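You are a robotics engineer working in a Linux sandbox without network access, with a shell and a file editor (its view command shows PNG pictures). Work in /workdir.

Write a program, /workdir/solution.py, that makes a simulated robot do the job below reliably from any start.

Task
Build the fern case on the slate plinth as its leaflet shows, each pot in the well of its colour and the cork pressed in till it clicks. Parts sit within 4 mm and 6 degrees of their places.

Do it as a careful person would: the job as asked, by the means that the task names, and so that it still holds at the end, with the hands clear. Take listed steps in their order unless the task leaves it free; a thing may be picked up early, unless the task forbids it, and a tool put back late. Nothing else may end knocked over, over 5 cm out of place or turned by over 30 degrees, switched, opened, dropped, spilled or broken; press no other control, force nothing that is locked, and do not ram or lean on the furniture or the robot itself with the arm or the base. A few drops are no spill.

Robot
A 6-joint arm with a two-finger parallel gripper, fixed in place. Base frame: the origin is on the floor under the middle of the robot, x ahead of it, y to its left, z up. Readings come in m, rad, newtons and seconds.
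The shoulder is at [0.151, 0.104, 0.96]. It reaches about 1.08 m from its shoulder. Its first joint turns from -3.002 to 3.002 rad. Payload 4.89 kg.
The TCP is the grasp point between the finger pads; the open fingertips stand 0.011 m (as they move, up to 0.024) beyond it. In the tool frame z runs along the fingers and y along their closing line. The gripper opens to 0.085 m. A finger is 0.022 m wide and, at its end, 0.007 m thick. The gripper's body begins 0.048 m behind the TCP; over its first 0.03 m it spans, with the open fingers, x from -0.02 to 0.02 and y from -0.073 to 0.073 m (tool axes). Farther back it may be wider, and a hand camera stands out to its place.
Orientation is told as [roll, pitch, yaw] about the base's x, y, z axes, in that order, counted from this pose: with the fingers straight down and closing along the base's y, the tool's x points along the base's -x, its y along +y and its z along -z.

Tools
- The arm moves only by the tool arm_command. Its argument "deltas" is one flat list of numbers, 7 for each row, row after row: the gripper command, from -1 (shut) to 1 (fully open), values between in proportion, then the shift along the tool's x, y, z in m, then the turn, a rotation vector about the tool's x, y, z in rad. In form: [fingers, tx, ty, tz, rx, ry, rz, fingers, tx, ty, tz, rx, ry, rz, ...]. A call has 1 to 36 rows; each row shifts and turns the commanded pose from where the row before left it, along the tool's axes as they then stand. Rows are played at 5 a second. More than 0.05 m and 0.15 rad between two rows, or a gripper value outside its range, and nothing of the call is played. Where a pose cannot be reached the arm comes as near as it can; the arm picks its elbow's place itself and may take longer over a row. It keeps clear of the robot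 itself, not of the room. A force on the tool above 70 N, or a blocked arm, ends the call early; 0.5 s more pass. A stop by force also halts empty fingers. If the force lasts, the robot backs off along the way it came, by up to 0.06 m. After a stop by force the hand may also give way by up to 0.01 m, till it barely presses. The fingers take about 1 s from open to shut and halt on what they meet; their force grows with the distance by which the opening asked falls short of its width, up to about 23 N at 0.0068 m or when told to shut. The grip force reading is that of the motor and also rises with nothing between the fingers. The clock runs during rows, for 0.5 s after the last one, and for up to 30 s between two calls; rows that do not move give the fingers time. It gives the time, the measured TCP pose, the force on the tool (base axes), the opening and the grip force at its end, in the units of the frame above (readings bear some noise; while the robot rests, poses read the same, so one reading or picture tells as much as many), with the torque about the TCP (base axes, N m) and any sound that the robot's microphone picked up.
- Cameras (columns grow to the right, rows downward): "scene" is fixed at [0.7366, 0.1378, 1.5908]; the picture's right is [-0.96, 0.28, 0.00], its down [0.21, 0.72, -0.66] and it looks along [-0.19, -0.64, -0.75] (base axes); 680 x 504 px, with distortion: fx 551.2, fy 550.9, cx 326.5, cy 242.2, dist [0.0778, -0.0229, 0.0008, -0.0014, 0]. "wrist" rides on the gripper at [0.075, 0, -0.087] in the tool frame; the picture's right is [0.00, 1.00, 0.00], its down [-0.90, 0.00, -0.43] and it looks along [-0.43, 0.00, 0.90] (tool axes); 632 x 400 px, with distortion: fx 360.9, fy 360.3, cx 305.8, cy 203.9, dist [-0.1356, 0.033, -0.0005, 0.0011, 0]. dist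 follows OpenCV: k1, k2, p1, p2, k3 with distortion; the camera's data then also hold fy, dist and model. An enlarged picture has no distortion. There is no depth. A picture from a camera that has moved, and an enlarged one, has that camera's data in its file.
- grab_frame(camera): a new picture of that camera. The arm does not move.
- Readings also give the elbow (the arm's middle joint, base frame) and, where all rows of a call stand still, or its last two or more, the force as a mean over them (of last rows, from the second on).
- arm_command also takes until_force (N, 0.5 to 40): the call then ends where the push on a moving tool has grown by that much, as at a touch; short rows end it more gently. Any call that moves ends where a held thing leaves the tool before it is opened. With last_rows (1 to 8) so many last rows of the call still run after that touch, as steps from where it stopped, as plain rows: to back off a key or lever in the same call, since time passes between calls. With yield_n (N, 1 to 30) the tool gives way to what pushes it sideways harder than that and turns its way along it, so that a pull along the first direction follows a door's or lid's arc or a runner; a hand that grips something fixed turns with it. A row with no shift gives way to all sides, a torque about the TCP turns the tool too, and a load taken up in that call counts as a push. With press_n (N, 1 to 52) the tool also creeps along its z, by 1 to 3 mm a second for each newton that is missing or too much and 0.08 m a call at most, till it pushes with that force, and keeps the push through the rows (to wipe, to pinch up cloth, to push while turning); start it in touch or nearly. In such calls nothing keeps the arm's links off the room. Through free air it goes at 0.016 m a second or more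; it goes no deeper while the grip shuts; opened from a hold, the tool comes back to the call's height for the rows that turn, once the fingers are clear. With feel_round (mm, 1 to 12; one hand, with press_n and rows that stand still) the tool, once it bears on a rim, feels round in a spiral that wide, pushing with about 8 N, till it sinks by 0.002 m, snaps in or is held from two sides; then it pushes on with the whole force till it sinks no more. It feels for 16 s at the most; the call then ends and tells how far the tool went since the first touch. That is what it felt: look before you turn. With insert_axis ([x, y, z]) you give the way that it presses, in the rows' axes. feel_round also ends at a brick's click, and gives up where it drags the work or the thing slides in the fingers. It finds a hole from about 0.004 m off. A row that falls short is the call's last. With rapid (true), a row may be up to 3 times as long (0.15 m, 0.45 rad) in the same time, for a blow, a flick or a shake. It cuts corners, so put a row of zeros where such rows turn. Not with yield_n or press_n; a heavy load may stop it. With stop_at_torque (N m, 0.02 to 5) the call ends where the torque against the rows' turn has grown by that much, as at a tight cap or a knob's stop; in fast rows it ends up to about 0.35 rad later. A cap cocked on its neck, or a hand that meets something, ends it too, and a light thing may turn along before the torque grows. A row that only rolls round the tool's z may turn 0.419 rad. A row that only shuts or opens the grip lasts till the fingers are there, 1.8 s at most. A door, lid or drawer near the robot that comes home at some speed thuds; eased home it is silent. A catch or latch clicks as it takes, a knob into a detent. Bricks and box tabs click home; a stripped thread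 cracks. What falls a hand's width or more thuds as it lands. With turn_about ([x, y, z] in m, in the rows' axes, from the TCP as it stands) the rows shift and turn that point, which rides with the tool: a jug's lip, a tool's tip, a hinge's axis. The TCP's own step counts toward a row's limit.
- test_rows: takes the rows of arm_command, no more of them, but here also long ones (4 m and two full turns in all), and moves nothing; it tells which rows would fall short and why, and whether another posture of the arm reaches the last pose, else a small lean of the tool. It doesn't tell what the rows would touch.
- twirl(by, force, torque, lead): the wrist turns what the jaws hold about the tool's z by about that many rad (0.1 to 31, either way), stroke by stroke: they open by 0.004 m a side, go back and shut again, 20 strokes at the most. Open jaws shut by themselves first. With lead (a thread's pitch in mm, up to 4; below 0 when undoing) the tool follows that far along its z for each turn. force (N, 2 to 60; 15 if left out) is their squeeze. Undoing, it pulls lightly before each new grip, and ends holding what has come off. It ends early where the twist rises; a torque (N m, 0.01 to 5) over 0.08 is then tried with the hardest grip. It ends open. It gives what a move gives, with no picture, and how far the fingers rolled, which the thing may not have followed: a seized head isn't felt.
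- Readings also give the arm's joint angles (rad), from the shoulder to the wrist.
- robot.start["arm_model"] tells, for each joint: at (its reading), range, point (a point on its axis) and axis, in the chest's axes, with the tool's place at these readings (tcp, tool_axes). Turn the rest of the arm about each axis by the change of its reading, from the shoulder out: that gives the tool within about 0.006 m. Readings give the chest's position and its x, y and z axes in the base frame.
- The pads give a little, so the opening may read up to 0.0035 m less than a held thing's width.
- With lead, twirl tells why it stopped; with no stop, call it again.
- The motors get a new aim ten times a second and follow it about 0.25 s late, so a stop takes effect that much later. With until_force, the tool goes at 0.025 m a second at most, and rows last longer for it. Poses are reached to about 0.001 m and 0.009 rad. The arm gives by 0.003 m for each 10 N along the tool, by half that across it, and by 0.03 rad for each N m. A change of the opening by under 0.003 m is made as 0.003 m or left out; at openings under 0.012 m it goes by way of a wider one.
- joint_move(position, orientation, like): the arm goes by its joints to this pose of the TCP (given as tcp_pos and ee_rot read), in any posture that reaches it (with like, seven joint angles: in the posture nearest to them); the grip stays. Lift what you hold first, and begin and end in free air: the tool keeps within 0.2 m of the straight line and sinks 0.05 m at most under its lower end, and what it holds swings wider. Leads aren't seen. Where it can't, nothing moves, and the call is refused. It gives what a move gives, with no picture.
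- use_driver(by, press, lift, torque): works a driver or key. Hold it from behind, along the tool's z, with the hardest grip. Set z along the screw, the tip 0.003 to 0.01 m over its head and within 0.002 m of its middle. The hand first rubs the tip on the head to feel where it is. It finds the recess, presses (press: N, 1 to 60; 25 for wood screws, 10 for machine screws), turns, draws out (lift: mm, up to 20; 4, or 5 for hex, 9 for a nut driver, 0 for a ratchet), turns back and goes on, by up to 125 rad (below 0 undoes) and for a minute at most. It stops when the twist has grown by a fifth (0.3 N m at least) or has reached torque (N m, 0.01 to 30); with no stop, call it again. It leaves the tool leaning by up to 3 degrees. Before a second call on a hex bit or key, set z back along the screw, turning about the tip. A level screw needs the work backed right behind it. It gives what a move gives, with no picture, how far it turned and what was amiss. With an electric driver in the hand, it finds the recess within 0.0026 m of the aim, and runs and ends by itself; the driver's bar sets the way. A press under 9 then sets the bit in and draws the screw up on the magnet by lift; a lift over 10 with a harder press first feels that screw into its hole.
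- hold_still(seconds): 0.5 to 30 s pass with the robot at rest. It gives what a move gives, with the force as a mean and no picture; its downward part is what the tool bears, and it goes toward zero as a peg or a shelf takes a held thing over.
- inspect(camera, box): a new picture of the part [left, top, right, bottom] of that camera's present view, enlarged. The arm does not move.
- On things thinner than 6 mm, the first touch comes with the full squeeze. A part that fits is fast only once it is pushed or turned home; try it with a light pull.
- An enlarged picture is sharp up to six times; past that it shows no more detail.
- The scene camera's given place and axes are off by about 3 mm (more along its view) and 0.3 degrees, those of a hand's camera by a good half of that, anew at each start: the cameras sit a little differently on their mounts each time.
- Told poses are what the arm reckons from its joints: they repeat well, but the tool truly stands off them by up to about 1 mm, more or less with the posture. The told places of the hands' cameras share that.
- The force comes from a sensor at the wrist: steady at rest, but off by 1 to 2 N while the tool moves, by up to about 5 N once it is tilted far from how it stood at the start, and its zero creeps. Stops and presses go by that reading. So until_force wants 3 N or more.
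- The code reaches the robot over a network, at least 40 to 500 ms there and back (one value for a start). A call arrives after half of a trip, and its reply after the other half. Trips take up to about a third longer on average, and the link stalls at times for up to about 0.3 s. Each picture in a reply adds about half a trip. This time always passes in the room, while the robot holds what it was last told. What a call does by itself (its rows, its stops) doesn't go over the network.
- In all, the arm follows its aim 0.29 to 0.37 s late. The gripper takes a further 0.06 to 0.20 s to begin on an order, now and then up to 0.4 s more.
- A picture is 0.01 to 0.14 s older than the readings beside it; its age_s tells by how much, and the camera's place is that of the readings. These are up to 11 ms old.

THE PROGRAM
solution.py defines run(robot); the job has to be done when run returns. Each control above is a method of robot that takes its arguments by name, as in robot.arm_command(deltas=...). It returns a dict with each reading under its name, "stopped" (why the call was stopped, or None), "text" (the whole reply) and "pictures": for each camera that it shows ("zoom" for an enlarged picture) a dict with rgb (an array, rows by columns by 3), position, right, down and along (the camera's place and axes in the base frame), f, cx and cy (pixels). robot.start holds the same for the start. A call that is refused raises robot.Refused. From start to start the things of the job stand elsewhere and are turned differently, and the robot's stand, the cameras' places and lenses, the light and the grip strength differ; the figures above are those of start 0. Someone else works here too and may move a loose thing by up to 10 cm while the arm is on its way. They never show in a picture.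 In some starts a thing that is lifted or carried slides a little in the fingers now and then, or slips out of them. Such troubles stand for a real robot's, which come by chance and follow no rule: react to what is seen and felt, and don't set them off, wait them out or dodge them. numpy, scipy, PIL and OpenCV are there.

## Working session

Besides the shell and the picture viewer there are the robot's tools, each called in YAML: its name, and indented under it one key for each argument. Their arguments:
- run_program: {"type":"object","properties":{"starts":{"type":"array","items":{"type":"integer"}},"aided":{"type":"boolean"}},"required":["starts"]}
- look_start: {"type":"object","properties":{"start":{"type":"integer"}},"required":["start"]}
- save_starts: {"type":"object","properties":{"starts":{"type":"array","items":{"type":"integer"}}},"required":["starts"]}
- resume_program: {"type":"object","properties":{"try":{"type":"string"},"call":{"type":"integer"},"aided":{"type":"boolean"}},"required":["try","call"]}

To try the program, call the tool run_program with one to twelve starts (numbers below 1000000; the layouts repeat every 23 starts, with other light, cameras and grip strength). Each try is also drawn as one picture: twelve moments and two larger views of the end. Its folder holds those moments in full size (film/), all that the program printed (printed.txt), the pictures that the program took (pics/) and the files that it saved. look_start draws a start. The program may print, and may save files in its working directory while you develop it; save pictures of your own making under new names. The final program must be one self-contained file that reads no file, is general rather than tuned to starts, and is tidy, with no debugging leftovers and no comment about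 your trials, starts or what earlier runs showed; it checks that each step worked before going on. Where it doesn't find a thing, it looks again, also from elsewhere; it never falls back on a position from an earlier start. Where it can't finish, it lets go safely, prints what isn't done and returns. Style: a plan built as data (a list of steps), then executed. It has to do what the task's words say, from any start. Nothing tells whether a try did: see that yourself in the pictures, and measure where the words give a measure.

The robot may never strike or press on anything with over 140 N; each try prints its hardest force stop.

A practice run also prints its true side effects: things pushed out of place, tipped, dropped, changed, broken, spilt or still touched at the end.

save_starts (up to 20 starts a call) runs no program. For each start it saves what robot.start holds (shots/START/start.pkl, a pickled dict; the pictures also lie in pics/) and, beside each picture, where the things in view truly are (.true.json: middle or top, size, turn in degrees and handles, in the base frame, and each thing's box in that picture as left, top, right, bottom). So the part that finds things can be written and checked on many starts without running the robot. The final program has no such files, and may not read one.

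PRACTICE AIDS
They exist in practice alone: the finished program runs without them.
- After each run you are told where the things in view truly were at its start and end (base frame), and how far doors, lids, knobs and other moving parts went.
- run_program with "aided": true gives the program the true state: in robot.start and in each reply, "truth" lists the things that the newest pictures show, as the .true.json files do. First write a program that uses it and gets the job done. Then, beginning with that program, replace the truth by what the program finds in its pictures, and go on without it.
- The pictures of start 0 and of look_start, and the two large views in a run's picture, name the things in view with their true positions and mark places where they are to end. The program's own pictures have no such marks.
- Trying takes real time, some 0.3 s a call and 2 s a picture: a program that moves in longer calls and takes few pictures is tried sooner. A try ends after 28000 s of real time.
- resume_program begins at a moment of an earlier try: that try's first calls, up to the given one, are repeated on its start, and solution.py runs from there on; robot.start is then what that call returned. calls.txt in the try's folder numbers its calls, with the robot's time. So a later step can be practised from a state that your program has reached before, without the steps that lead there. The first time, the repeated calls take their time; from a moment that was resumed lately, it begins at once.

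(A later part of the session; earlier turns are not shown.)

```bash
cd /workdir && cat parts/e_detect.py parts/f_plan.py
```

```text
# ------------------------------------------------------------- finding things by colour

class Colour:
    """Log brightness, redness and blueness as against the pine table top, and their scatter."""

    def __init__(self, mean, scatter):
        self.mean, self.scatter = np.float32(mean), np.float32(scatter)

    def likeness(self, tints):
        return np.exp(-0.5 * (((tints - self.mean) / self.scatter) ** 2).sum(axis=-1))

    def chance(self, tints):
        own = self.likeness(tints)
        return own / (own + 0.03 + (0 if self is PINE else PINE.likeness(tints)))


PINE = Colour((-0.05, 0, -0.01), (0.22, 0.035, 0.045))
SLATE = Colour((-0.1, -0.19, 0.3), (0.2, 0.03, 0.04))
OAK = Colour((-0.85, 0.11, -0.02), (0.35, 0.05, 0.08))
COPPER = Colour((-0.55, 0.3, -0.1), (0.35, 0.09, 0.15))
CORK_BROWN = Colour((-0.25, 0, 0.12), (0.25, 0.04, 0.035))
GREEN = Colour((-0.85, -0.4, -0.3), (0.45, 0.12, 0.3))
TERRACOTTA = Colour((-0.65, 0.34, -0.05), (0.3, 0.06, 0.08))
WHITE = Colour((0.05, -0.14, 0.22), (0.22, 0.05, 0.06))
BLUE = Colour((-0.65, -0.38, 0.62), (0.3, 0.13, 0.13))


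def pot_marks(colour):
    return [(colour, np.vstack([circle(15, 12, count=8), circle(16, 24, count=8), circle(18, 36, count=8)])),
            (GREEN, np.vstack([circle(8, 48, count=5), circle(10, 54, count=5)]))]


PLINTH_MARKS = [(SLATE, np.vstack([band(73, PLINTH_TOP), band(50, PLINTH_TOP)]))]
LEAFLET_MARKS = [(WHITE, lattice(np.linspace(-195, 195, 9), [-2], np.linspace(15, 285, 6)))]
POST_MARKS = [(OAK, lattice((-4, 4), (-4, 4), range(28, 125, 12)))]
PANE_MARKS = [(COPPER, np.vstack([lattice(np.linspace(-50, 50, 9), [0], [106]),
                                  lattice((-52, 52), [0], range(28, 100, 12))]))]
FRAME_MARKS = [(OAK, np.vstack([band(54, FRAME_THICKNESS), band(65, FRAME_THICKNESS)]))]
ROOF_MARKS = [(COPPER, np.vstack([band(52, 10), band(66, 10), circle(12, 80, count=6), circle(12, 68, count=6)]))]
CORK_MARKS = [(CORK_BROWN, np.vstack([circle(9, 24, count=8), circle(3, 24, count=2)]))]


def tints_of(view):
    red, green, blue = np.moveaxis(np.log(cv2.GaussianBlur(view.image, (0, 0), 0.7) + 8), 2, 0)
    tints = np.dstack([green, red - green, blue - green])
    wood = np.all((tints > (4.4, 0.05, -0.65)) & (tints < (6, 0.35, -0.2)), axis=2)
    return tints - np.median(tints[wood] if wood.any() else tints.reshape(-1, 3), axis=0)


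def open_sight(view):
    """A mask of the picture, 0 where the robot is in the way."""
    mask = np.ones(view.size[::-1], np.float32)
    for solid, place in view.hiders:
        cv2.fillConvexPoly(mask, cv2.convexHull(view.project(apply(place, solid.corners)).astype(np.int32)), 0)
    return cv2.erode(mask, np.ones((7, 7)))


class Chart:
    """A square grid over the table, on which the colours of several views are laid at any height."""

    def __init__(self, views, centre, reach, cell=3 * MM):
        self.views, self.cell, self.count = views, cell, round(2 * reach / cell / 8) * 8
        self.corner = np.asarray(centre[:2]) - cell * (self.count - 1) / 2
        self.tints, self.masks = [tints_of(view) for view in views], [open_sight(view) for view in views]
        self.chances = functools.cache(lambda colour: [colour.chance(tints) for tints in self.tints])
        self.layer = functools.cache(self.layer)

    def pixels(self, z):
        """For each view, where the cells at a height fall in its picture."""
        x, y = np.meshgrid(*(self.corner[:, None] + self.cell * np.arange(1.5, self.count, 4)))
        points = np.c_[x.ravel(), y.ravel(), np.full(x.size, z)]
        return [cv2.resize(view.project(points).reshape(*x.shape, 2).astype(np.float32), None, fx=4, fy=4)
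                for view in self.views]

    def lay(self, images, z):
        """The images laid on the grid at a height, and how well each of them sees each cell."""
        pixels = self.pixels(z)
        return (np.array([sample(image, where) for image, where in zip(stack, pixels)])
                for stack in (images, self.masks))

    def layer(self, colour, z):
        chances, seen = self.lay(self.chances(colour), z)
        return ((chances * seen).sum(axis=0) + 0.04) / (seen.sum(axis=0) + 0.3)

    def table_height(self, low, high):
        """The height at which the wood's grain lines up in all views."""
        grain = [(tints[..., 0] - cv2.GaussianBlur(tints[..., 0], (0, 0), 10)).clip(-0.1, 0.1) * chance
                 for tints, chance in zip(self.tints, self.chances(PINE))]
        grain = [cv2.GaussianBlur(image, (0, 0), 1.5) for image in grain]

        def agreement(z):
            values = np.multiply(*self.lay(grain, z))
            return (values.sum(axis=0) ** 2).sum() / (values ** 2).sum()

        return max(np.arange(low, high, 3 * MM), key=agreement)

    def table_top(self, z):
        """The corners of the table top, and for each edge that faces away a wall's normal and offset."""
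        pine, seen = self.layer(PINE, z) > 0.5, sum(self.lay(self.masks, z)).max(axis=0) > 1
        mask = cv2.morphologyEx(pine.astype(np.uint8), cv2.MORPH_OPEN, np.ones((3, 3)))
        patches = cv2.findContours(mask, cv2.RETR_EXTERNAL, cv2.CHAIN_APPROX_SIMPLE)[0]
        wood = np.vstack([patch for patch in patches if cv2.contourArea(patch) > (0.06 / self.cell) ** 2])
        outline = cv2.approxPolyDP(cv2.convexHull(wood), 8 * MM / self.cell, True)[:, 0].astype(float)
        walls = []
        for a, b in zip(outline, np.roll(outline, -1, axis=0)):
            normal = unit((b - a)[::-1] * [1, -1])
            inside, outside = (np.linspace(a, b, 40)[None] + normal * side / self.cell for side in (-0.02, 0.03))
            offset = normal @ (self.corner + self.cell * (a + b) / 2)
            if (offset > 0.2 and np.linalg.norm(b - a) * self.cell > 0.15
                    and min(sample(pine * 1.0, inside).mean(), sample(seen * 1.0, outside).mean()) > 0.5):
                walls.append((np.r_[normal, 0], offset + 15 * MM))
        return self.corner + self.cell * outline, walls

    def share(self, colour, points):
        """For each cell, how well some points, shifted to that cell, bear a colour."""
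        total = np.zeros((self.count, self.count), np.float32)
        for (x, y), z in zip(np.round(points[:, :2] / self.cell).astype(int), points[:, 2]):
            source, target = zip(*[(slice(max(n, 0), self.count + min(n, 0)), slice(max(-n, 0), self.count - max(n, 0)))
                                   for n in (y, x)])
            total[target] += self.layer(colour, round(z / 0.006) * 0.006)[source]
        return total / len(points)

    def bears(self, colour, points):
        """How well some points bear a colour."""
        return np.mean([sample(self.layer(colour, round(z / 0.006) * 0.006), (np.array([[[x, y]]]) - self.corner) / self.cell)
                        for x, y, z in points])

    def candidates(self, shape, marks, rest, period):
        """The likeliest poses of a thing that lies in a rest at any spot and yaw, with their scores.

        marks gives points of the thing for each of its colours; the first colour ends at its outline.
        """
        halo = apply(rest, shape.halo)
        radius = np.linalg.norm(halo[:, :2], axis=1).max()
        yaws = np.linspace(0, period, max(1, round(period * radius / (2.5 * self.cell))), endpoint=False)
        scores = []
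        for yaw in yaws:
            shares = [self.share(colour, apply(pose(yaw=yaw) @ rest, points * MM)) for colour, points in marks]
            around = self.share(marks[0][0], apply(pose(yaw=yaw), halo))
            scores.append(np.maximum(shares[0] - around, 0) * np.prod(np.sqrt(shares[1:]), axis=0))
        best, which = np.max(scores, axis=0), np.argmax(scores, axis=0)
        rows, columns = np.nonzero((best >= cv2.dilate(best, np.ones((9, 9)))) & (best > 0.04))
        for score, x, y in sorted(zip(best[rows, columns], columns, rows), reverse=True):
            yield score, pose(*(self.corner + self.cell * np.array([x, y])), 0, yaws[which[y, x]]) @ rest


# ------------------------------------------------------------------- parts and the plan

@dataclass(eq=False)
class Kind:
    """A sort of part and the way to handle it; measures are millimetres."""
    name: str
    shape: Shape
    marks: list
    width: float                 # between the pads
    holds: tuple                 # where the pads may hold: across and along their line, and how far down
    bite: float                  # from the fingertips to the middle of the hold
    turns: int                   # how many evenly spaced ways the fingers can close on it
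    entry: float                 # how far it travels inside its seat
    tolerance: tuple             # how well it has to be lined up along its x and y
    play: tuple = (0.5 * MM, 0.5 * MM, 0.3 * MM, 0.003, 0.003, 0.005)
    stand: Shape = None          # the piece of a holder or rack that it waits in

    @property
    def is_round(self):
        return self.turns > 4

    @property
    def is_thin(self):
        return self.width < 6


def pot(name, shape, colour):
    return Kind(name, shape, pot_marks(colour), 37, lattice((0, -3, 3), [0], [27]), 9, 24, WELL_DEPTH, (1.0, 1.0))


FERN = pot("fern pot", TALL_POT, TERRACOTTA)
NERVE_PLANT = pot("nerve plant pot", TALL_POT, WHITE)
MOSS = pot("moss pot", LOW_POT, BLUE)
CORNER_POST = Kind("corner post", POST, POST_MARKS, 18, lattice((0, -12, 12), [0], (POST_TOP - 50, POST_TOP - 32)),
                   15, 4, TENON, (0.5, 0.5), stand=POST_STAND, play=(0.1 * MM, 0.1 * MM, 0.1 * MM, 0.006, 0.006, 0.01))
CLEAR_PANE = Kind("pane", PANE, PANE_MARKS, 3, lattice([0], [0], (PANE_TOP - 46, PANE_TOP - 30)),
                  18, 2, POST_BODY, (1.8, 0.35), stand=PANE_STAND)
OAK_FRAME = Kind("oak frame", FRAME, FRAME_MARKS, 23.2, lattice([0], (-59.4, 59.4), [2.5]), 7, 4, PIN, (1.0, 1.0))
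GLAZED_ROOF = Kind("roof", ROOF, ROOF_MARKS, 34, lattice([0], [0], [ROOF_TOP - 15]), 8, 24, SPIGOT, (1.0, 1.0))
VENT_CORK = Kind("cork", CORK, CORK_MARKS, 26, lattice((0, -3, 3), [0], [SHANK + 2.5]), 7, 24, SHANK, (0.7, 0.7))
PARTS_LIST = {OAK_FRAME: 1, GLAZED_ROOF: 1, CORNER_POST: 4, CLEAR_PANE: 4, FERN: 1, MOSS: 1, NERVE_PLANT: 1, VENT_CORK: 1}
POTS = FERN, NERVE_PLANT, MOSS


@dataclass(eq=False)
class Step:
    """One part to put in its seat, a pose in the plinth's frame; the plinth's front faces -y."""
    label: str
    kind: Kind
    seat: np.ndarray
    guides: tuple = ()           # the steps whose parts take this one
    clicks: bool = False


def seat(x, y, z, quarters=0):
    return pose(x * MM, y * MM, (PLINTH_TOP + z) * MM, quarters * QUARTER)


def make_plan(wells):
    """The leaflet's steps in their order; wells gives each pot's well."""
    eaves = POST_BODY + FRAME_THICKNESS - SPIGOT
    posts = "front left post", "front right post", "back right post", "back left post"
    return [
        Step("fern pot", FERN, seat(*wells[FERN], -WELL_DEPTH)),
        Step("nerve plant pot", NERVE_PLANT, seat(*wells[NERVE_PLANT], -WELL_DEPTH)),
        Step("moss pot", MOSS, seat(*wells[MOSS], -WELL_DEPTH)),
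        Step("front left post", CORNER_POST, seat(-60, -60, -TENON, 0)),
        Step("front right post", CORNER_POST, seat(60, -60, -TENON, 1)),
        Step("back right post", CORNER_POST, seat(60, 60, -TENON, 2)),
        Step("back left post", CORNER_POST, seat(-60, 60, -TENON, 3)),
        Step("back pane", CLEAR_PANE, seat(0, 60, 0, 0), ("back left post", "back right post")),
        Step("left pane", CLEAR_PANE, seat(-60, 0, 0, 1), ("front left post", "back left post")),
        Step("front pane", CLEAR_PANE, seat(0, -60, 0, 0), ("front left post", "front right post")),
        Step("right pane", CLEAR_PANE, seat(60, 0, 0, 1), ("front right post", "back right post")),
        Step("oak frame", OAK_FRAME, seat(0, 0, POST_BODY), posts),
        Step("roof", GLAZED_ROOF, seat(0, 0, eaves), ("oak frame",)),
        Step("cork", VENT_CORK, seat(0, 0, eaves + ROOF_TOP - SHANK), ("roof",), clicks=True),
    ]


# ------------------------------------------------------------- the room and the grips in it

FINGER_GAP = 5 * MM
LEAST_CLEARANCE, AMPLE_CLEARANCE = 1.5 * MM, 12 * MM
LEANS = np.arange(-55, 56, 5) * DEG
STEEPEST = 56 * DEG


@dataclass(eq=False)
class Thing:
    shape: Shape
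    place: np.ndarray
    kind: Kind = None
    step: Step = None
    seat: np.ndarray = None
    home: np.ndarray = None      # where it waited before it was picked up

    @property
    def cloud(self):
        return apply(self.place, self.shape.cloud)

    @property
    def middle(self):
        return apply(self.place, self.shape.middle)


class Room:
    """What is known to stand on the table, and the walls behind its edges."""

    def __init__(self, table, outline=(), walls=()):
        self.table, self.outline, self.walls = table, np.float32(outline), walls
        self.things, self.plinth = [], None
        self.stands = []

    def add(self, thing):
        self.things.append(thing)
        return thing

    def note_stand(self, thing):
        """Keeps in mind the piece of a holder or rack around a part, for it stays when the part goes."""
        if thing.kind.stand and abs(thing.place[2, 3] - self.table - STAND_FLOOR * MM) < 3 * MM:
            stand = Thing(thing.kind.stand, raised(thing.place, -STAND_FLOOR * MM))
            self.stands = [stand, *(other for other in self.stands if gap(other.place, stand.place)[0] > 30 * MM)]

    def is_free(self, point):
        """Whether a point lies over the table and beside all that is known to stand there."""
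        def depth(outline):
            return cv2.pointPolygonTest(outline, tuple(point[:2]), True)

        footprints = (cv2.convexHull(thing.cloud[:, :2].astype(np.float32)) for thing in self.things)
        return depth(self.outline) > -10 * MM and all(depth(footprint) < -8 * MM for footprint in footprints)

    def at_case(self, thing):
        return np.abs(apply(inverse(self.plinth.place), thing.middle)[:2]).max() < 85 * MM

    def waiting(self, kind=None):
        return [thing for thing in self.things if thing.kind and not thing.step and kind in (None, thing.kind)]

    def case(self):
        return [self.plinth, *(thing for thing in self.things if thing.step)]

    def guides(self, step):
        return [thing for thing in self.things if thing.step and thing.step.label in step.guides]

    def mouth(self, guides):
        """The plinth's pose as the tops of some guides have it, for they stand with some play."""
        place = self.plinth.place
        if not guides:
            return place
        tops = [thing.shape.cloud[thing.shape.cloud[:, 2] > thing.shape.high[2] - 13 * MM] for thing in guides]
        ideal = np.vstack([apply(place @ thing.seat, top) for thing, top in zip(guides, tops)])
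        real = np.vstack([apply(thing.place, top) for thing, top in zip(guides, tops)])
        a, b = ((points - points.mean(axis=0)) @ [1, 1j, 0] for points in (ideal, real))
        shift = (real - ideal).mean(axis=0) * [1, 1, 0]
        return shifted(turned(place, np.angle(np.vdot(a, b)) * UP, ideal.mean(axis=0)), shift)

    def others(self, *left_out):
        return [thing for thing in self.things if thing not in left_out]

    def hiders(self, *left_out):
        return bodies_of((thing.shape, thing.place) for thing in self.others(*left_out) + self.stands)

    def cloud(self, *left_out):
        return np.vstack([np.empty((0, 3)), *(thing.cloud for thing in self.others(*left_out) + self.stands)])

    def highest(self, a, b, *left_out):
        """The height of the things along the way between two points; no less than that of a waiting post."""
        cloud, way = self.cloud(*left_out), (b - a)[:2]
        shares = np.clip((cloud - a)[:, :2] @ way / (way @ way + 1e-9), 0, 1)
        near = np.linalg.norm((cloud - a)[:, :2] - shares[:, None] * way, axis=1) < 0.14
        return cloud[near, 2].max(initial=self.table + STAND_FLOOR * MM + POST.high[2])

    def clearance(self, bodies, cloud):
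        """How near some solids come to a cloud of points, the table and the walls."""
        least = AMPLE_CLEARANCE
        for solid, place in bodies:
            corners = apply(place, solid.corners)
            near = np.all((cloud > corners.min(axis=0) - least) & (cloud < corners.max(axis=0) + least), axis=1)
            least = min(solid.distance(apply(inverse(place), cloud[near])).min(initial=least),
                        *(offset - (corners @ normal).max() for normal, offset in self.walls), least)
            if min(least, corners[:, 2].min() - self.table) < LEAST_CLEARANCE:
                return 0.0
        return least


@dataclass(frozen=True)
class Grip:
    """A way to hold a part. The hand leans about its closing line, so the pads stay upright."""
    kind: Kind
    azimuth: float
    lean: float
    across: float
    along: float
    floor: float

    @property
    def cost(self):
        """Upright, central and deep grips are the best."""
        return abs(self.lean) / (8 * DEG) + abs(self.across) / 2 + (self.floor - self.kind.holds[:, 2].min()) / 4

    @property
    def depth(self):
        """How far the part could slide down and still be held."""
        return min(self.kind.shape.high[2] - self.floor * MM, 50 * MM)

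    @property
    def hold(self):
        """The upright frame in the middle of the hold, in the part's frame."""
        height = self.floor + 11 * abs(math.sin(self.lean)) + self.kind.bite * math.cos(self.lean)
        return pose(yaw=self.azimuth) @ pose(self.across * MM, self.along * MM, height * MM)

    @property
    def tool(self):
        back = self.kind.bite * MM - fingertip(self.kind.width * MM)
        return self.hold @ twist(turn=(0, self.lean, 0)) @ FINGERS_DOWN @ pose(z=back)

    @property
    def opening(self):
        return self.kind.width * MM + 2 * FINGER_GAP

    def squared(self, held, middle):
        """A part's pose in the tool's frame, put flat between pads that meet at y = middle."""
        hold = inverse(self.tool) @ self.hold
        off = inverse(hold) @ held @ self.hold
        turn = turn_of(off) * [0, 1, self.kind.is_round]
        return hold @ twist((off[0, 3], middle, off[2, 3]), turn) @ inverse(self.hold)


@dataclass
class Move:
    """A part's way from where it stands to a goal; cost tells how awkward that is."""
    thing: Thing
    grip: Grip
    goal: np.ndarray
    cost: float


class Planner:
    """Chooses grips that the arm can reach, clear of all other things, at both ends of a move."""

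    def __init__(self, room, linkage):
        self.room, self.linkage = room, linkage

    def awkwardness(self, tool, opening, rise, cloud):
        """The cost of a pose that the tool has to leave by rising; infinite where it can't be had."""
        linkage = self.linkage
        if tilt_of(tool @ FINGERS_DOWN) > STEEPEST:
            return math.inf
        slack, roll = linkage.slack(raised(tool, rise)), abs(linkage.roll(tool))
        if linkage.slack(tool) < REACH_MARGIN or slack < -15 * MM or roll > ROLL_LIMIT:
            return math.inf
        clearance = AMPLE_CLEARANCE
        for height in (0, 60 * MM, 120 * MM):
            there = raised(tool, height)
            there = linkage.within_reach(there, there[:3, 3])
            fingers = [(solid, there) for solid in finger_solids(round(opening / MM))]
            clearance = min(clearance, self.room.clearance(fingers + linkage.bodies(there), cloud))
            if clearance < LEAST_CLEARANCE:
                return math.inf
        strain = max(0.0, 1 - (slack - REACH_MARGIN) / (30 * MM))
        return 0.1 * roll ** 2 + 4 * (1 - clearance / AMPLE_CLEARANCE) ** 2 + 2 * strain ** 2

    def move(self, thing, goal):
        """The best move of a thing to a goal or to a pose just like it; None if there is none."""
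        kind, period, best = thing.kind, thing.shape.period, None
        cloud, entry = self.room.cloud(thing), kind.entry * MM
        azimuths = np.arange(kind.turns) * 2 * math.pi / kind.turns
        manners = [Grip(kind, 0.0, lean, *hold) for lean in LEANS for hold in kind.holds]
        for manner in filter(self.fits_in_hand, sorted(manners, key=lambda grip: grip.cost)):
            if best and manner.cost >= best.cost:
                break
            grips = [replace(manner, azimuth=azimuth) for azimuth in azimuths]
            picks = [self.awkwardness(thing.place @ grip.tool, grip.opening, 25 * MM, cloud) for grip in grips]
            if min(picks) == math.inf:
                continue
            puts = [self.awkwardness(goal @ grip.tool, grip.opening, entry + 10 * MM, cloud) for grip in grips]
            for (grip, pick), (like, put) in itertools.product(zip(grips, picks), zip(grips, puts)):
                turn, cost = like.azimuth - grip.azimuth, manner.cost + pick + put
                if (not period or abs(wrap(turn, period)) < 1e-6) and cost < (best.cost if best else math.inf):
                    best = Move(thing, grip, goal @ pose(yaw=turn), cost)
        return best

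    @staticmethod
    def fits_in_hand(grip):
        points = apply(inverse(grip.tool), grip.kind.shape.cloud)
        return all(solid.distance(points).min() > 4 * MM for solid in HAND_BODY)
```

```bash
cd /workdir && cat parts/g_find.py
```

```text
# ------------------------------------------------------------------------ taking stock

class Finder:
    """Finds things in the views of a chart, first by their colours and then by their edges."""

    def __init__(self, room, chart):
        self.room, self.chart = room, chart

    def find(self, shape, marks, rest, period, count, rise=0.0):
        """Yields up to count poses of things that stand on free spots, the surest first."""
        room, found = self.room, []
        candidates = self.chart.candidates(shape, marks, raised(rest, room.table), period)
        free = ((score, place) for score, place in candidates if room.is_free(apply(place, shape.middle)))
        spread = np.array([4 * MM, 4 * MM, rise, 0, 0, 0.1 if shape.blank else 0.05 * bool(period)])
        for score, place in itertools.islice(free, 2 * count + 3 if count else 0):
            edges = measure(shape, place, self.chart.views, spread * max(1, np.ptp(shape.halo) / 0.2),
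                            pose(*apply(place, shape.middle)), room.hiders())
            self.note(shape, score, edges, place)
            if edges.support >= TRUSTED:
                found.append((score * edges.support ** 2, edges.motion @ place))
        places = (place for _, place in sorted(found, key=lambda entry: -entry[0]))
        return itertools.islice((place for place in places if room.is_free(apply(place, shape.middle))), count)

    def note(self, *what):
        pass

    def plinth(self):
        for place in self.find(PLINTH, PLINTH_MARKS, pose(), QUARTER, 1, rise=5 * MM):
            return place
        raise Setback("the plinth isn't found")

    def leaflet(self):
        for place in self.find(LEAFLET, LEAFLET_MARKS, twist(turn=(-30 * DEG, 0, 0)), 2 * math.pi, 1):
            self.room.add(Thing(LEAFLET, place))

    def wells(self):
        """Turns the plinth's frame to face its front, and tells which well has which pot's colour."""
        plinth = self.room.plinth

        def likeness(place, wells):
            return sum(self.chart.bears(kind.marks[0][0], apply(place, circle(6, PLINTH_TOP - WELL_DEPTH, well, 8) * MM))
                       for kind, well in zip(POTS, wells))

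        readings = [(plinth.place @ pose(yaw=quarters * QUARTER), wells)
                    for quarters in range(4) for wells in itertools.permutations(WELLS)]
        readings.sort(key=lambda reading: -likeness(*reading))
        self.note([round(float(likeness(*reading)), 2) for reading in readings[:3]], readings[0][1])
        if likeness(*readings[0]) < likeness(*readings[1]) + 0.2:
            raise Setback("the wells' colours can't be told")
        plinth.place = readings[0][0]
        return dict(zip(POTS, readings[0][1]))

    def still_there(self, things):
        """Whether the views show a group of things about where it is thought to be."""
        found = fit([(thing.shape, thing.place) for thing in things], self.chart.views, (MM, MM, 0, 0, 0, 0.01),
                    pose(*things[0].middle), self.room.hiders(*things))
        self.note(things[0].shape, found)
        return found.support >= TRUSTED

    def case(self):
        """Follows the plinth and all that is built on it, should it have been moved."""
        room, case = self.room, self.room.case()
        if self.still_there([room.plinth]) or self.still_there(case):
            return
        room.things = room.others(*case)
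        try:
            place = self.plinth()
        finally:
            room.things += case
        was = room.plinth.place
        motion = pose(*place[:2, 3], was[2, 3], yaw_of(was) + wrap(yaw_of(place) - yaw_of(was), QUARTER)) @ inverse(was)
        for member in case:
            member.place = motion @ member.place

    def parts(self):
        """Keeps the parts that still stand where they were, and looks for the rest."""
        room = self.room
        for thing in [thing for thing in room.waiting() if not self.still_there([thing])]:
            room.things.remove(thing)
        for kind, number in PARTS_LIST.items():
            missing = number - sum(thing.kind is kind for thing in room.things)
            rest = pose(z=STAND_FLOOR * MM if kind.stand else 0)
            period = 0 if kind.shape.blank else kind.shape.period
            for place in self.find(kind.shape, kind.marks, rest, period, missing):
                room.note_stand(room.add(Thing(kind.shape, place, kind)))
```

```bash
cd /workdir && cat parts/h_job.py
```

```text
# ------------------------------------------------------------------------------ the job

ATTEMPTS = 6
HEADROOM = 20 * MM
LOOK_HEIGHT = 70 * MM
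HOVER = 3.5 * MM
TOUCH = 6.0
CLEARLY_BETTER = 0.06            # the gain in support that it takes to prefer a less likely fit
SNUG = np.array([0.5 * MM, 0.4 * MM, 0.5 * MM, 0.006, 0.008, 0.006])
LOOSE = np.array([2 * MM, 0.4 * MM, 2 * MM, 0.008, 0.04, 0.008])
SLID = np.array([6 * MM, 0.4 * MM, 7 * MM, 0.016, 0.12, 0.016])
SURVEYS = [                      # places of the tool about the shoulder: radius, azimuth and height
    [(radius, azimuth + turn, height) for radius, sweep in ((near, 1), (far, -1)) for azimuth in (0.45, 0.15, -0.15)[::sweep]]
    for near, far, turn, height in ((0.5, 0.7, 0, 0.2), (0.55, 0.74, 0.04, 0.17), (0.45, 0.64, 0.1, 0.2))]
CALIBRATION = [(1.9, 0, 0.3), (0, 0.4, 0.3), (0, -0.35, 0.34), (0, 0, 0.3), (-1.9, 0, 0.3)]


class Builder:
    def __init__(self, robot):
        self.arm = Arm(robot)
        self.linkage = self.arm.linkage
        self.cameras = Cameras(self.arm)
        self.room = Room(self.linkage.base[2] - 0.2)
        eye, along = self.cameras.scene[:3, 3], self.cameras.scene[:3, 2]
        self.focus = eye + along * (self.room.table - eye[2]) / along[2]
        self.surveys = itertools.cycle(SURVEYS)
        self.stale = True      # whether the table has to be surveyed before the next step
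        self.move = None       # the move whose part is in the fingers
        self.held = None       # that part's pose in the tool's frame
        self.middles = []      # where along the closing line the cameras have seen the pads meet

    # --- getting about

    def carried(self):
        """An upright frame at the lowest end of the hand or of what it holds, in the tool's frame."""
        if self.move is None:
            return pose(z=24 * MM) @ FINGERS_DOWN
        return self.held

    def reachable(self, tool):
        return self.linkage.within_reach(tool, (tool @ self.carried())[:3, 3])

    def upright_path(self, tool, start, end, spacing=30 * MM):
        heights = np.linspace(start, end, math.ceil(abs(end - start) / spacing) + 1)[1:]
        return [self.reachable(raised(tool, height)) for height in heights]

    def follow(self, poses, **options):
        """Moves, and keeps track of what the fingers hold; tells why it was stopped, if it was."""
        stopped = self.arm.follow(poses, **options)
        self.track()
        return stopped

    def go(self, poses, **options):
        """Moves through free air."""
        stopped = self.follow(poses, **options)
        if stopped:
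            raise Setback(f"the arm was {stopped}")

    def track(self):
        if self.move is None:
            return
        thing = self.move.thing
        if self.arm.opening < 0.4 * thing.kind.width * MM:
            self.room.things.remove(thing)
            self.move = None
            raise Setback("it slipped out of the fingers")
        thing.place = self.arm.tool @ self.held

    def rise(self, height):
        self.go(self.upright_path(self.arm.aim, 0, height, 18 * MM))

    def travel(self, target):
        """Rises above the things on the way, crosses over and comes down to the target."""
        carried, start = self.carried(), self.arm.aim
        level = self.room.highest(start[:3, 3], target[:3, 3], self.move and self.move.thing)
        level += HEADROOM + (self.move.grip.depth if self.move else 10 * MM)
        rise, fall = (max(0.0, level - (tool @ carried)[2, 3]) for tool in (start, target))
        ends = raised(start, rise), raised(target, fall)
        distance, angle = gap(*ends)
        turn = abs(self.linkage.roll(start) - self.linkage.roll(target))
        shares = np.linspace(0, 1, math.ceil(max(distance / 0.035, max(angle, turn) / 0.12)) + 1)[1:]
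        crossing = [self.reachable(tool) for tool in self.linkage.swing(*ends, carried, shares)]
        self.go(self.upright_path(start, 0, rise) + crossing)
        if fall > 0:
            self.go(self.upright_path(target, fall, 0), until_force=TOUCH)

    def lower(self, target, force=TOUCH, spacing=4 * MM):
        """Goes straight down to the target or till it touches; tells how far above it ended."""
        height = self.arm.aim[2, 3] - self.reachable(target)[2, 3]
        self.follow(self.upright_path(target, height, 0, spacing), pause=0, until_force=force)
        return self.arm.tool[2, 3] - self.reachable(target)[2, 3]

    def face(self, point, turn, pitch, distance):
        """Takes the wrist camera to where it faces a point."""
        tool = pose(yaw=self.linkage.bearing(point) + turn) @ twist(turn=(0, pitch, 0)) @ FINGERS_DOWN
        tool = shifted(tool, point - apply(tool @ self.cameras.mount, (0, 0, distance)))
        self.travel(self.linkage.within_reach(tool, point))

    # --- looking about

    def survey(self):
        """Views of the whole table from well above it, from other places than the last time."""
        base, views = self.linkage.base, []
        heading = math.atan2(*(self.focus - base)[1::-1])
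        places = next(self.surveys)
        self.rise(max(0.0, base[2] + 0.14 - self.arm.aim[2, 3]))
        self.arm.fingers(FULL_OPENING)
        for index, (radius, azimuth, height) in enumerate(places):
            self.travel(shifted(pose(yaw=heading + azimuth) @ pose(radius, 0, height) @ FINGERS_DOWN, base))
            views.append(self.cameras.look("wrist"))
            if index in (0, 3):
                views.append(self.cameras.look("scene"))
        return views

    def get_bearings(self):
        """Finds the table, the plinth and the leaflet; tells which well takes which pot."""
        views, shoulder = self.survey(), self.linkage.base[2]
        table = Chart(views, self.focus, 0.45, 6 * MM).table_height(shoulder - 0.4, shoulder)
        chart = Chart(views, self.focus, 0.75)
        room = self.room = Room(table, *chart.table_top(table))
        finder = Finder(room, chart)
        room.plinth = room.add(Thing(PLINTH, finder.plinth()))
        room.table = room.plinth.place[2, 3]
        wells = finder.wells()
        Finder(room, Chart(views, self.focus, 0.9, 8 * MM)).leaflet()
        self.calibrate()
        return wells

    def calibrate(self):
        """Measures the plinth from five sides, which also shows how both cameras truly sit."""
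        room, cameras, plinth, views = self.room, self.cameras, self.room.plinth, []
        for stance in CALIBRATION:
            self.face(apply(plinth.place, (0, 0, PLINTH_TOP * MM)), *stance)
            views.append(cameras.look("wrist", plinth.cloud))
        plinth.place = cameras.calibrate_wrist(views, plinth.place)
        room.table = plinth.place[2, 3]
        cameras.calibrate_scene(cameras.look("scene", plinth.cloud), plinth.place)

    def take_stock(self):
        finder = Finder(self.room, Chart(self.survey(), self.focus, 0.75))
        finder.case()
        finder.parts()
        self.stale = False

    # --- measuring

    def measure_waiting(self, thing):
        """Measures a part where it waits; tells whether that is about where it was thought to be."""
        view = self.cameras.look("wrist", apply(thing.place, thing.shape.halo))
        turn = 0.12 if thing.shape.blank else 0.05 * bool(thing.shape.period)
        found = measure(thing.shape, thing.place, [view], (3 * MM, 3 * MM, 0, 0, 0, turn), pose(*thing.middle),
                        self.room.hiders(thing))
        if found.support < TRUSTED:
            self.room.things.remove(thing)
            raise Setback("it isn't where it was")
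        distance, angle = gap(thing.place, found.motion @ thing.place)
        thing.place = found.motion @ thing.place
        self.room.note_stand(thing)
        return distance < 4 * MM and angle < 0.1

    def look_at(self, thing):
        """Both cameras' views of a part; if it is at the case, the case is measured anew in each."""
        room = self.room
        case = [member for member in room.case() if member is not thing]
        points = np.vstack([thing.cloud, *(member.cloud for member in case)])
        points = points[np.linalg.norm(points - thing.place[:3, 3], axis=1) < 0.11]
        wrist, scene = (self.cameras.look(camera, points) for camera in ("wrist", "scene"))
        self.track()
        if not room.at_case(thing):
            return [wrist, scene]
        by_wrist, by_scene = (fit([(member.shape, member.place) for member in case], [view], (MM, MM, 0, 0, 0, 0.004),
                                  room.plinth.place, room.hiders(*case)) for view in (wrist, scene))
        if max(by_wrist.support, by_scene.support) < TRUSTED:
            raise Setback("the plinth isn't where it was")
        motion = by_wrist.motion if by_wrist.support >= TRUSTED else np.eye(4)
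        for member in case:
            member.place = motion @ member.place
        if by_scene.support >= TRUSTED:
            scene.place = motion @ inverse(by_scene.motion) @ scene.place
        return [wrist, scene]

    def measure_held(self, guides, spread):
        """Measures how the part sits in the fingers, and how its guides stand."""
        thing, grip = self.move.thing, self.move.grip
        views = self.look_at(thing)
        for guide in guides:
            found = fit([(guide.shape, guide.place)], views, guide.kind.play, guide.place, self.room.hiders(guide))
            if found.support >= TRUSTED:
                guide.place = found.motion @ guide.place
        place = self.arm.tool @ grip.squared(self.held, np.median(self.middles or [0]))
        freedom = [1, 1 if self.middles else 3, 1, 1, 1, 4 if grip.kind.is_round and thing.shape.period else 1]
        slides = np.arange(0, grip.depth if spread is LOOSE else MM, 10 * MM)
        guesses = [(place, spread, CLEARLY_BETTER), *((raised(place, -slide), SLID, 0) for slide in slides)]
        fits = [(fit([(thing.shape, guess)], views, doubt * freedom, guess @ grip.hold, self.room.hiders(thing)),
                 guess, favour) for guess, doubt, favour in guesses]
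        found, place, _ = max(fits, key=lambda entry: entry[0].support + entry[2])
        if found.support < TRUSTED:
            raise Setback("it can't be made out in the fingers")
        self.held = inverse(self.arm.tool) @ found.motion @ place
        self.middles.append((self.held @ grip.hold)[1, 3])
        self.track()

    def check_seated(self, thing):
        """Makes sure that a part sits in its seat, from other sides too if the first look leaves doubt."""
        middle, fault = twist(thing.shape.middle), "it isn't seen in its seat"
        for turn in (None, 0.9, -0.9):
            if turn:
                self.face(thing.middle, turn, 0, 0.28)
            views = self.look_at(thing)
            ideal = self.room.plinth.place @ thing.seat
            seated, other = (fit([(thing.shape, ideal)], views, spread, ideal @ middle, self.room.hiders(thing))
                             for spread in ((0.7 * MM, 0.7 * MM, 0.2 * MM, 0.006, 0.006, 0.01),
                                            (2 * MM, 2 * MM, 5 * MM, 0.04, 0.04, 0.03)))
            found = other if other.support > seated.support + CLEARLY_BETTER else seated
            if found.support >= TRUSTED:
                thing.place = found.motion @ ideal
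                distance, angle = self.off = gap(thing.place @ middle, ideal @ middle)
                if distance < 3 * MM and angle < 4 * DEG:
                    return
                fault = f"it sits {distance / MM:.1f} mm and {angle / DEG:.1f} degrees off"
        raise Setback(fault)

    # --- handling a part

    def choose(self, step):
        parts = self.room.waiting(step.kind)
        parts = [thing for thing in parts if self.room.at_case(thing)] or parts
        if not parts:
            raise Setback("it isn't found")
        planner, goal = Planner(self.room, self.linkage), self.room.plinth.place @ step.seat
        moves = [move for move in (planner.move(thing, goal) for thing in parts) if move]
        if not moves:
            raise Setback("no grip is free and within reach")
        return min(moves, key=lambda move: move.cost)

    def approach(self, step):
        """Comes down over a part for the step; chooses anew where a close look shows it to stand otherwise."""
        for _ in range(8):
            move = self.choose(step)
            thing, grip = move.thing, move.grip
            self.travel(raised(thing.place @ grip.tool, LOOK_HEIGHT))
            self.arm.fingers(grip.opening)
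            if self.measure_waiting(thing):
                above = thing.shape.high[2] - grip.floor * MM + 8 * MM
                self.go(self.upright_path(thing.place @ grip.tool, LOOK_HEIGHT + 10 * MM, above, 15 * MM),
                        until_force=TOUCH)
                if self.measure_waiting(thing):
                    return move
        raise Setback("it can't be measured")

    def pick(self, move):
        arm, thing, grip = self.arm, move.thing, move.grip
        if self.lower(thing.place @ grip.tool, spacing=5 * MM) > 2 * MM:
            raise Setback("the fingers met something on their way down")
        arm.fingers(0)
        width = arm.opening
        if not 0.8 < width / (thing.kind.width * MM) < 1.25:
            arm.fingers(max(grip.opening, width + 2 * FINGER_GAP))
            raise Setback(f"the fingers closed to {width / MM:.1f} mm")
        self.move, self.held = move, inverse(arm.tool) @ thing.place
        if not self.room.at_case(thing):
            thing.home = thing.place
        self.go(self.upright_path(arm.aim, 0, 30 * MM, 10 * MM), pause=0)

    def aim(self, goal, height=0.0):
        """The pose of the tool that holds the part at a height over a goal."""
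        return raised(goal, height) @ inverse(self.held)

    def line_up(self, goal, depth, guides):
        """Brings the part just over its seat, till the pictures show it there; gives the tool's pose."""
        thing, kind = self.move.thing, self.move.thing.kind
        foot = thing.shape.cloud[thing.shape.cloud[:, 2] < 2 * MM]
        for attempt in range(8):
            over = raised(goal(), depth + HOVER)
            upright = self.aim(over)
            target = self.reachable(upright)
            path = self.arm.run_up(target, over[:3, 3]) if attempt and kind.stand else [target]
            touched = self.follow(path, until_force=TOUCH)
            if touched:
                self.rise(15 * MM)
            self.measure_held(guides, LOOSE if touched else SNUG)
            off = self.off = apply(inverse(goal()) @ thing.place, foot) - foot
            if not touched and np.all(np.abs(off[:, :2]) < np.array(kind.tolerance) * MM * (1 + 0.1 * attempt)):
                self.arm.aim = target
                return upright
        raise Setback("it can't be lined up with its seat")

    def present(self, place, guides):
        """Measures the part at a pose; a thin one is turned so far that the scene camera sees its face."""
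        ray = unit(place[:3, 3] - self.cameras.scene[:3, 3])

        def shows(turn):
            tool = self.aim(place @ pose(yaw=turn))
            return abs(tool[:3, 1] @ ray) > 0.3 and abs(self.linkage.roll(tool)) < ROLL_LIMIT

        turn = next(filter(shows, (0, 0.5, -0.5, 1, -1)), 0) if self.move.thing.kind.is_thin else 0
        self.travel(self.aim(place @ pose(yaw=turn)))
        self.measure_held(guides, LOOSE)
        if turn:
            self.travel(self.aim(place))

    def set_down(self, goal, depth, guides=()):
        """Lowers the held part into a seat of some depth; goal() gives the seat's pose as last measured."""
        thing = self.move.thing
        for _ in range(4):
            self.present(raised(goal(), depth + max(25 * MM, self.move.grip.depth)), guides)
            upright = self.line_up(goal, depth, guides)
            self.lower(raised(upright, goal()[2, 3] - thing.place[2, 3] - 6 * MM))
            above = self.above = thing.middle[2] - apply(goal(), thing.shape.middle)[2]
            if above < np.clip(0.45 * depth, 3 * MM, 7 * MM):
                return
            self.go(self.upright_path(upright, above - depth - HOVER, 8 * MM, 10 * MM))
        raise Setback("it doesn't go into its seat")

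    def release(self):
        self.arm.fingers(self.move.grip.opening)
        self.move = None
        self.rise(LOOK_HEIGHT)

    def put_back(self):
        """Takes the held part back to where it came from; failing that, lowers it till it rests."""
        home, kind = self.move.thing.home, self.move.thing.kind
        try:
            self.set_down(lambda: home, (STAND_TOP - STAND_FLOOR) * MM if kind.stand else 0.0)
        except Setback:
            if self.move:
                self.travel(self.aim(home, 50 * MM))
                self.lower(self.aim(home, -10 * MM))
        if self.move:
            self.release()

    def press_home(self, thing):
        """Presses the held part till it clicks, harder if it doesn't, and at last with shut fingertips."""
        for force in (30, 40):
            if not self.arm.clicked:
                self.lower(raised(self.arm.aim, -12 * MM), force, 2 * MM)
        self.release()
        if not self.arm.clicked:
            self.arm.fingers(0)
            tool = pose(*thing.place[:3, 3], yaw_of(self.arm.aim @ FINGERS_DOWN)) @ FINGERS_DOWN
            tool = raised(tool, thing.shape.high[2] + fingertip(0))
            self.travel(raised(tool, 10 * MM))
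            self.lower(raised(tool, -15 * MM), 35, 2 * MM)
            self.rise(LOOK_HEIGHT)

    # --- one step, and what follows a setback

    def carry_out(self, step):
        room = self.room
        if self.stale:
            self.take_stock()
        move = self.approach(step)
        thing, guides = move.thing, room.guides(step)
        thing.seat = inverse(room.plinth.place) @ move.goal
        self.pick(move)
        self.arm.clicked = False
        self.set_down(lambda: room.mouth(guides) @ thing.seat, step.kind.entry * MM, guides)
        if step.clicks:
            self.press_home(thing)
            if not self.arm.clicked:
                raise Stuck("no click was heard")
        else:
            self.release()
            self.check_seated(thing)
        thing.step = step

    def recover(self):
        """Empties the hand and lifts it clear."""
        self.stale = True
        if self.move:
            self.put_back()
        else:
            self.rise(LOOK_HEIGHT)

    def persist(self, label, action, *arguments):
        """Tries an action till it works, recovering from each setback."""
        for _ in range(ATTEMPTS):
            try:
                return action(*arguments)
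            except Setback as setback:
                reason = str(setback)
                print(f"{label}: {reason}")
            with contextlib.suppress(Setback):
                self.recover()
        raise Stuck(reason)


def run(robot):
    builder, left = Builder(robot), ["the whole case"]
    try:
        plan = make_plan(builder.persist("survey", builder.get_bearings))
        left = [step.label for step in plan]
        for step in plan:
            builder.persist(step.label, builder.carry_out, step)
            left.remove(step.label)
        print("The fern case is built.")
    except (Stuck, robot.Refused) as reason:
        print(f"Stopped, for {reason}. Not done: {', '.join(left)}.")
    with contextlib.suppress(Setback, robot.Refused):
        builder.recover()
```

```bash
cd /workdir && cat solution.py hooks.py exp.py sub.py && cat fv.py && cat tmp/pp.py && cat rm.py && ls runs | tail -30
```

```text
import sys, glob, pickle
for _f in sorted(glob.glob('/workdir/parts/[a-z]_*.py'))+['/workdir/hooks.py']: exec(compile(open(_f).read(),_f,'exec'))
# dev only: logging wrappers, executed after the parts
import os, time, traceback
LOG=open('log.txt','w')
def log(*a): print(*a,file=LOG,flush=True)
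def show(T): return '(%.2f %.2f %.2f | %.2f %.2f %.2f)'%(*(T[:3,3]*1000),*np.degrees(turn_of(T)))
SN={id(v):k for k,v in list(globals().items()) if isinstance(v,Shape)}; SN[id(POST.blank)]='POST.blank'
_fit=fit; NF=[0]; CALL=[0]
def fit(items,views,spread,pivot,hiders=()):
    f=_fit(items,views,spread,pivot,hiders); NF[0]+=1; fr=sys._getframe(1)
    while fr.f_code.co_name in('<listcomp>','<genexpr>','measure','<lambda>'): fr=fr.f_back
    who=fr.f_code.co_name
    if who!='find': log('   fit%03d %s %s x%d v%s %s sup %.2f n %d'%(NF[0],who,SN.get(id(items[-1][0])),len(items),[getattr(v,'n',0) for v in views],show(inverse(pivot)@f.motion@pivot),f.support,f.count))
    pickle.dump(dict(items=[(SN.get(id(s)),p) for s,p in items],views=[(getattr(v,'n',0),getattr(v,'cam',''),v.place,[(s.corners,p) for s,p in v.hiders]) for v in views],spread=spread,pivot=pivot,hiders=[(s.corners,p) for s,p in hiders],motion=f.motion,tag=NF[0]),FITS); FITS.flush()
    return f
FITS=open('fits.pkl','wb'); REPLIES=open('replies.pkl','wb')
_look=Cameras.look
def look(self,camera,points=None):
    v=_look(self,camera,points); v.n=CALL[0]; v.cam=camera; return v
Cameras.look=look
def note(self,*w):
    if len(w)==4:
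        P=w[2].motion@w[3]; log('   cand%03d %s col %.2f sup %.2f n %d at %.4f %.4f %.4f yaw %.1f'%(NF[0],SN.get(id(w[0])),w[1],w[2].support,w[2].count,*apply(P,w[0].middle),yaw_of(P)/DEG))
    elif not isinstance(w[0],Shape): log('   note',*w)
Finder.note=note
def bare(r):
    r=dict(r); r['pictures']={c:{k:v for k,v in p.items() if k!='rgb'} for c,p in r.get('pictures',{}).items()}; return r
class Spy:
    def __init__(s,robot): s._r=robot; s.start=robot.start; s.Refused=robot.Refused; pickle.dump(('start',{},bare(robot.start)),REPLIES)
    def __getattr__(s,name):
        f=getattr(s._r,name)
        def g(**k):
            r=f(**k); CALL[0]+=1; pickle.dump((name,k,bare(r)),REPLIES); REPLIES.flush()
            if name not in('inspect','grab_frame'):
                log(' c%d %s n%d %s t%.0f p%s r%s F%s T%s w%.4f %s %s'%(CALL[0],name[:3],len(k.get('deltas',[]))//7,{a:b for a,b in k.items() if a!='deltas'} or '',r['t'],r['tcp_pos'],r['ee_rot'],r['force'],r['ft_torque'],r['grip_width'],(r['stopped'] or '')[:60],r.get('heard','')))
            return r
        return g
def traced(cls,name,after=None):
    f=getattr(cls,name)
    def g(self,*a,**k):
        log('>',name,*[getattr(x,'label','') for x in a])
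        try: r=f(self,*a,**k)
        except Setback as e: log('  SETBACK in',name,e); raise
        if after: log('  =',name,after(self,r,*a))
        return r
    setattr(cls,name,g)
for _n in ('carry_out','pick','release','put_back','recover','survey','press_home'): traced(Builder,_n)
traced(Builder,'calibrate',lambda s,r:'plinth %s mount %s walls %s'%(show(s.room.plinth.place),show(inverse(s.cameras.told_mount)@s.cameras.mount),[(round(math.degrees(math.atan2(n[1],n[0]))),round(float(x),2)) for n,x in s.room.walls]))
traced(Builder,'take_stock',lambda s,r:''.join('\n      stock %s %.4f %.4f %.4f yaw %.1f tilt %.0f'%(t.kind.name,*t.middle,yaw_of(t.place)/DEG,tilt_of(t.place)/DEG) for t in s.room.waiting()))
traced(Builder,'set_down',lambda s,r,*a:'above %.1f'%(s.above*1e3))
traced(Builder,'choose',lambda s,m,*a:'az %.0f lean %.0f hold %.0f %.0f %.0f cost %.1f'%(m.grip.azimuth/DEG,m.grip.lean/DEG,m.grip.across,m.grip.along,m.grip.floor,m.cost))
traced(Builder,'measure_held',lambda s,r,*a:'grip %s goal %s'%(show(inverse(s.move.grip.hold)@s.move.grip.tool@s.held@s.move.grip.hold),show(inverse(s.move.goal)@s.move.thing.place)))
traced(Builder,'line_up',lambda s,r,*a:np.abs(s.off).max(0).round(5)*1e3)
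traced(Builder,'check_seated',lambda s,r,t:'%s %.1f mm %.1f deg'%(show(inverse(s.room.plinth.place@t.seat)@t.place),s.off[0]*1e3,s.off[1]/DEG))
_run=run
def run(robot):
    try: _run(Spy(robot))
    except Exception: log(traceback.format_exc()); raise
if os.path.exists('/workdir/exp.py'): exec(compile(open('/workdir/exp.py').read(),'exp.py','exec'))
# dev experiment: let parts fall from some height and see how they come to rest
def _run(robot):
    b=Builder(robot); plan=make_plan(b.persist("survey",b.get_bearings)); b.take_stock()
    rng=np.random.default_rng(int(abs(robot.start['pictures']['scene']['position'][0])*1e6))
    for st in [plan[i] for i in (13,0,1,2,3,4,7,8)]:
        try:
            m=b.approach(st); b.pick(m); h=rng.uniform(0,0.04) if not st.kind.stand else rng.uniform(0.02,0.07)
            a=b.arm; a.play([np.r_[0,0,-h/2,0,0,0]]*2+[np.zeros(6)]*0) if False else None
            rows=[a.command,0,0,-h/2,0,0,0]*2; a.command=2*(a.opening+0.006)/0.085-1
            rows+=[a.command,0,0,-0.003,0,0,0]*4
            a.read(robot.arm_command(deltas=rows)); a.aim=a.tool; b.move=None; b.room.things.remove(m.thing)
            b.rise(0.08); a.fingers(0.085)
            r=robot.grab_frame(camera='wrist'); r2=robot.grab_frame(camera='scene')
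            c=[t for t in r['truth']+r2['truth'] if t['name'].endswith(st.kind.name.split()[-1]) ]
            t=min(c,key=lambda t:np.linalg.norm(m.thing.home[:2,3]-t['centre'][:2]))
            print(st.kind.name,'h%.0f'%(30+h*1e3),'moved',np.round((np.array(t['centre'][:2])-m.thing.home[:2,3])*1e3),'z',t['centre'][2],'tilt',t['tilt'])
        except Setback as e: print(st.label,e); b.move=None; b.rise(0.07)
    data=[]
    for k in range(2):
        vs=b.survey(); data.append([(v.n,v.cam,v.place,[(s.corners,p) for s,p in v.hiders]) for v in vs])
    r=robot.grab_frame(camera='wrist'); r2=robot.grab_frame(camera='scene')
    pickle.dump(dict(views=data,truth=r['truth']+r2['truth'],table=b.room.table,outline=b.room.outline,walls=b.room.walls,focus=b.focus,things=[(t.kind.name if t.kind else SN[id(t.shape)],t.place) for t in b.room.things],stands=[(SN[id(t.shape)],t.place) for t in b.room.stands]),open('drop.pkl','wb'))
def sub(p,pairs):
    s=open(p).read()
    for a,b in pairs:
        assert s.count(a)==1,(p,a,s.count(a))
        s=s.replace(a,b)
    open(p,'w').write(s)
# usage: fv.py run tag...   -> tmp/f.png ; also importable helpers
exec(open('/workdir/dv.py').read())
def readfits(run):
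    out={}
    with open(glob.glob(f'/workdir/runs/{run}*/fits.pkl')[0],'rb') as f:
        while True:
            try: d=pickle.load(f); out[d['tag']]=d
            except EOFError: return out
@functools.lru_cache(None)
def picmap(run):
    folder=glob.glob(f'/workdir/runs/{run}*/')[0]
    calls=[int(l.split()[0]) for l in open(folder+'calls.txt') if 'inspect' in l or 'grab_frame' in l]
    files=sorted((f for f in glob.glob(folder+'pics/*.png') if '/000_' not in f),key=lambda f:int(f.split('/')[-1].split('_')[0]))
    return dict(zip(calls,files))
def picof(run,n): return loadpic(picmap(run)[n][:-4])
def rebuild(run,d):
    S=lambda hs:[(Solid(c/MM),p) for c,p in hs]
    vs=[]
    for n,cam,place,hid in d['views']:
        v=View(picof(run,n),place,S(hid)); v.cam=cam; vs.append(v)
    return [(globals()[s],p) for s,p in d['items']],vs,S(d['hiders'])
def draw(items,v,hid,scale=1):
    return overlay(v,items,scale,False,hid)
if __name__=='__main__':
    run=sys.argv[1]; F=readfits(run); ims=[]
    for t in sys.argv[2:]:
        d=F[int(t)]; items,vs,hid=rebuild(run,d)
        for v in vs:
            its=[(s,d['motion']@p) for s,p in items]
            im=cv2.resize(v.image[:,:,::-1].astype(np.uint8),None,fx=1,fy=1)
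            for s,p in its:
                tr=Trace(v,s,p,[*hid,*bodies_of((a,b) for a,b in its if b is not p)])
                if len(tr.points):
                    for u in tr.pixels(inverse(v.place)@p): cv2.circle(im,(int(round(u[0]*8)),int(round(u[1]*8))),8,(0,255,0),-1,cv2.LINE_AA,3)
            cv2.putText(im,t,(4,16),0,0.6,(0,255,255),2); ims.append(im)
    mont('/workdir/tmp/f.png',ims,min(len(ims),2 if len(ims)==4 else 3))
exec(open('/workdir/fv.py').read().split("if __name__")[0])
run=sys.argv[1]; ims=[]
for n in sys.argv[2:]:
    im=cv2.imread(picmap(run)[int(n)]); cv2.putText(im,n,(4,16),0,0.6,(0,255,255),2); ims.append(im)
mont('/workdir/tmp/f.png',ims,min(len(ims),2 if len(ims)==4 else 3))
exec(open('/workdir/dv.py').read())
ROOMS=pickle.load(open('/workdir/tmp/rooms.pkl','rb')); KN={k.name:k for k in PARTS_LIST}
def mkroom(s):
    d=ROOMS[s]; room=Room(d['table'],d['outline'],d['walls'])
    for n,p in d['things']:
        if n in KN: room.note_stand(room.add(Thing(KN[n].shape,p,KN[n])))
        else:
            t=room.add(Thing(globals()[n],p))
            if n=='PLINTH': room.plinth=t
    return room,Linkage(d['start']),make_plan(dict(zip(POTS,d['wells'])))
014_start51
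014_start52
014_start53
014_start54
014_start55
014_start56
014_start57
014_start71
015_start69
015_start70
015_start72
015_start73
015_start74
015_start75
015_start76
015_start94
016_start1
016_start4
016_start69
016_start70
016_start77
016_start78
016_start79
016_start80
017_start92
017_start95
017_start96
017_start97
017_start98
017_start99
```

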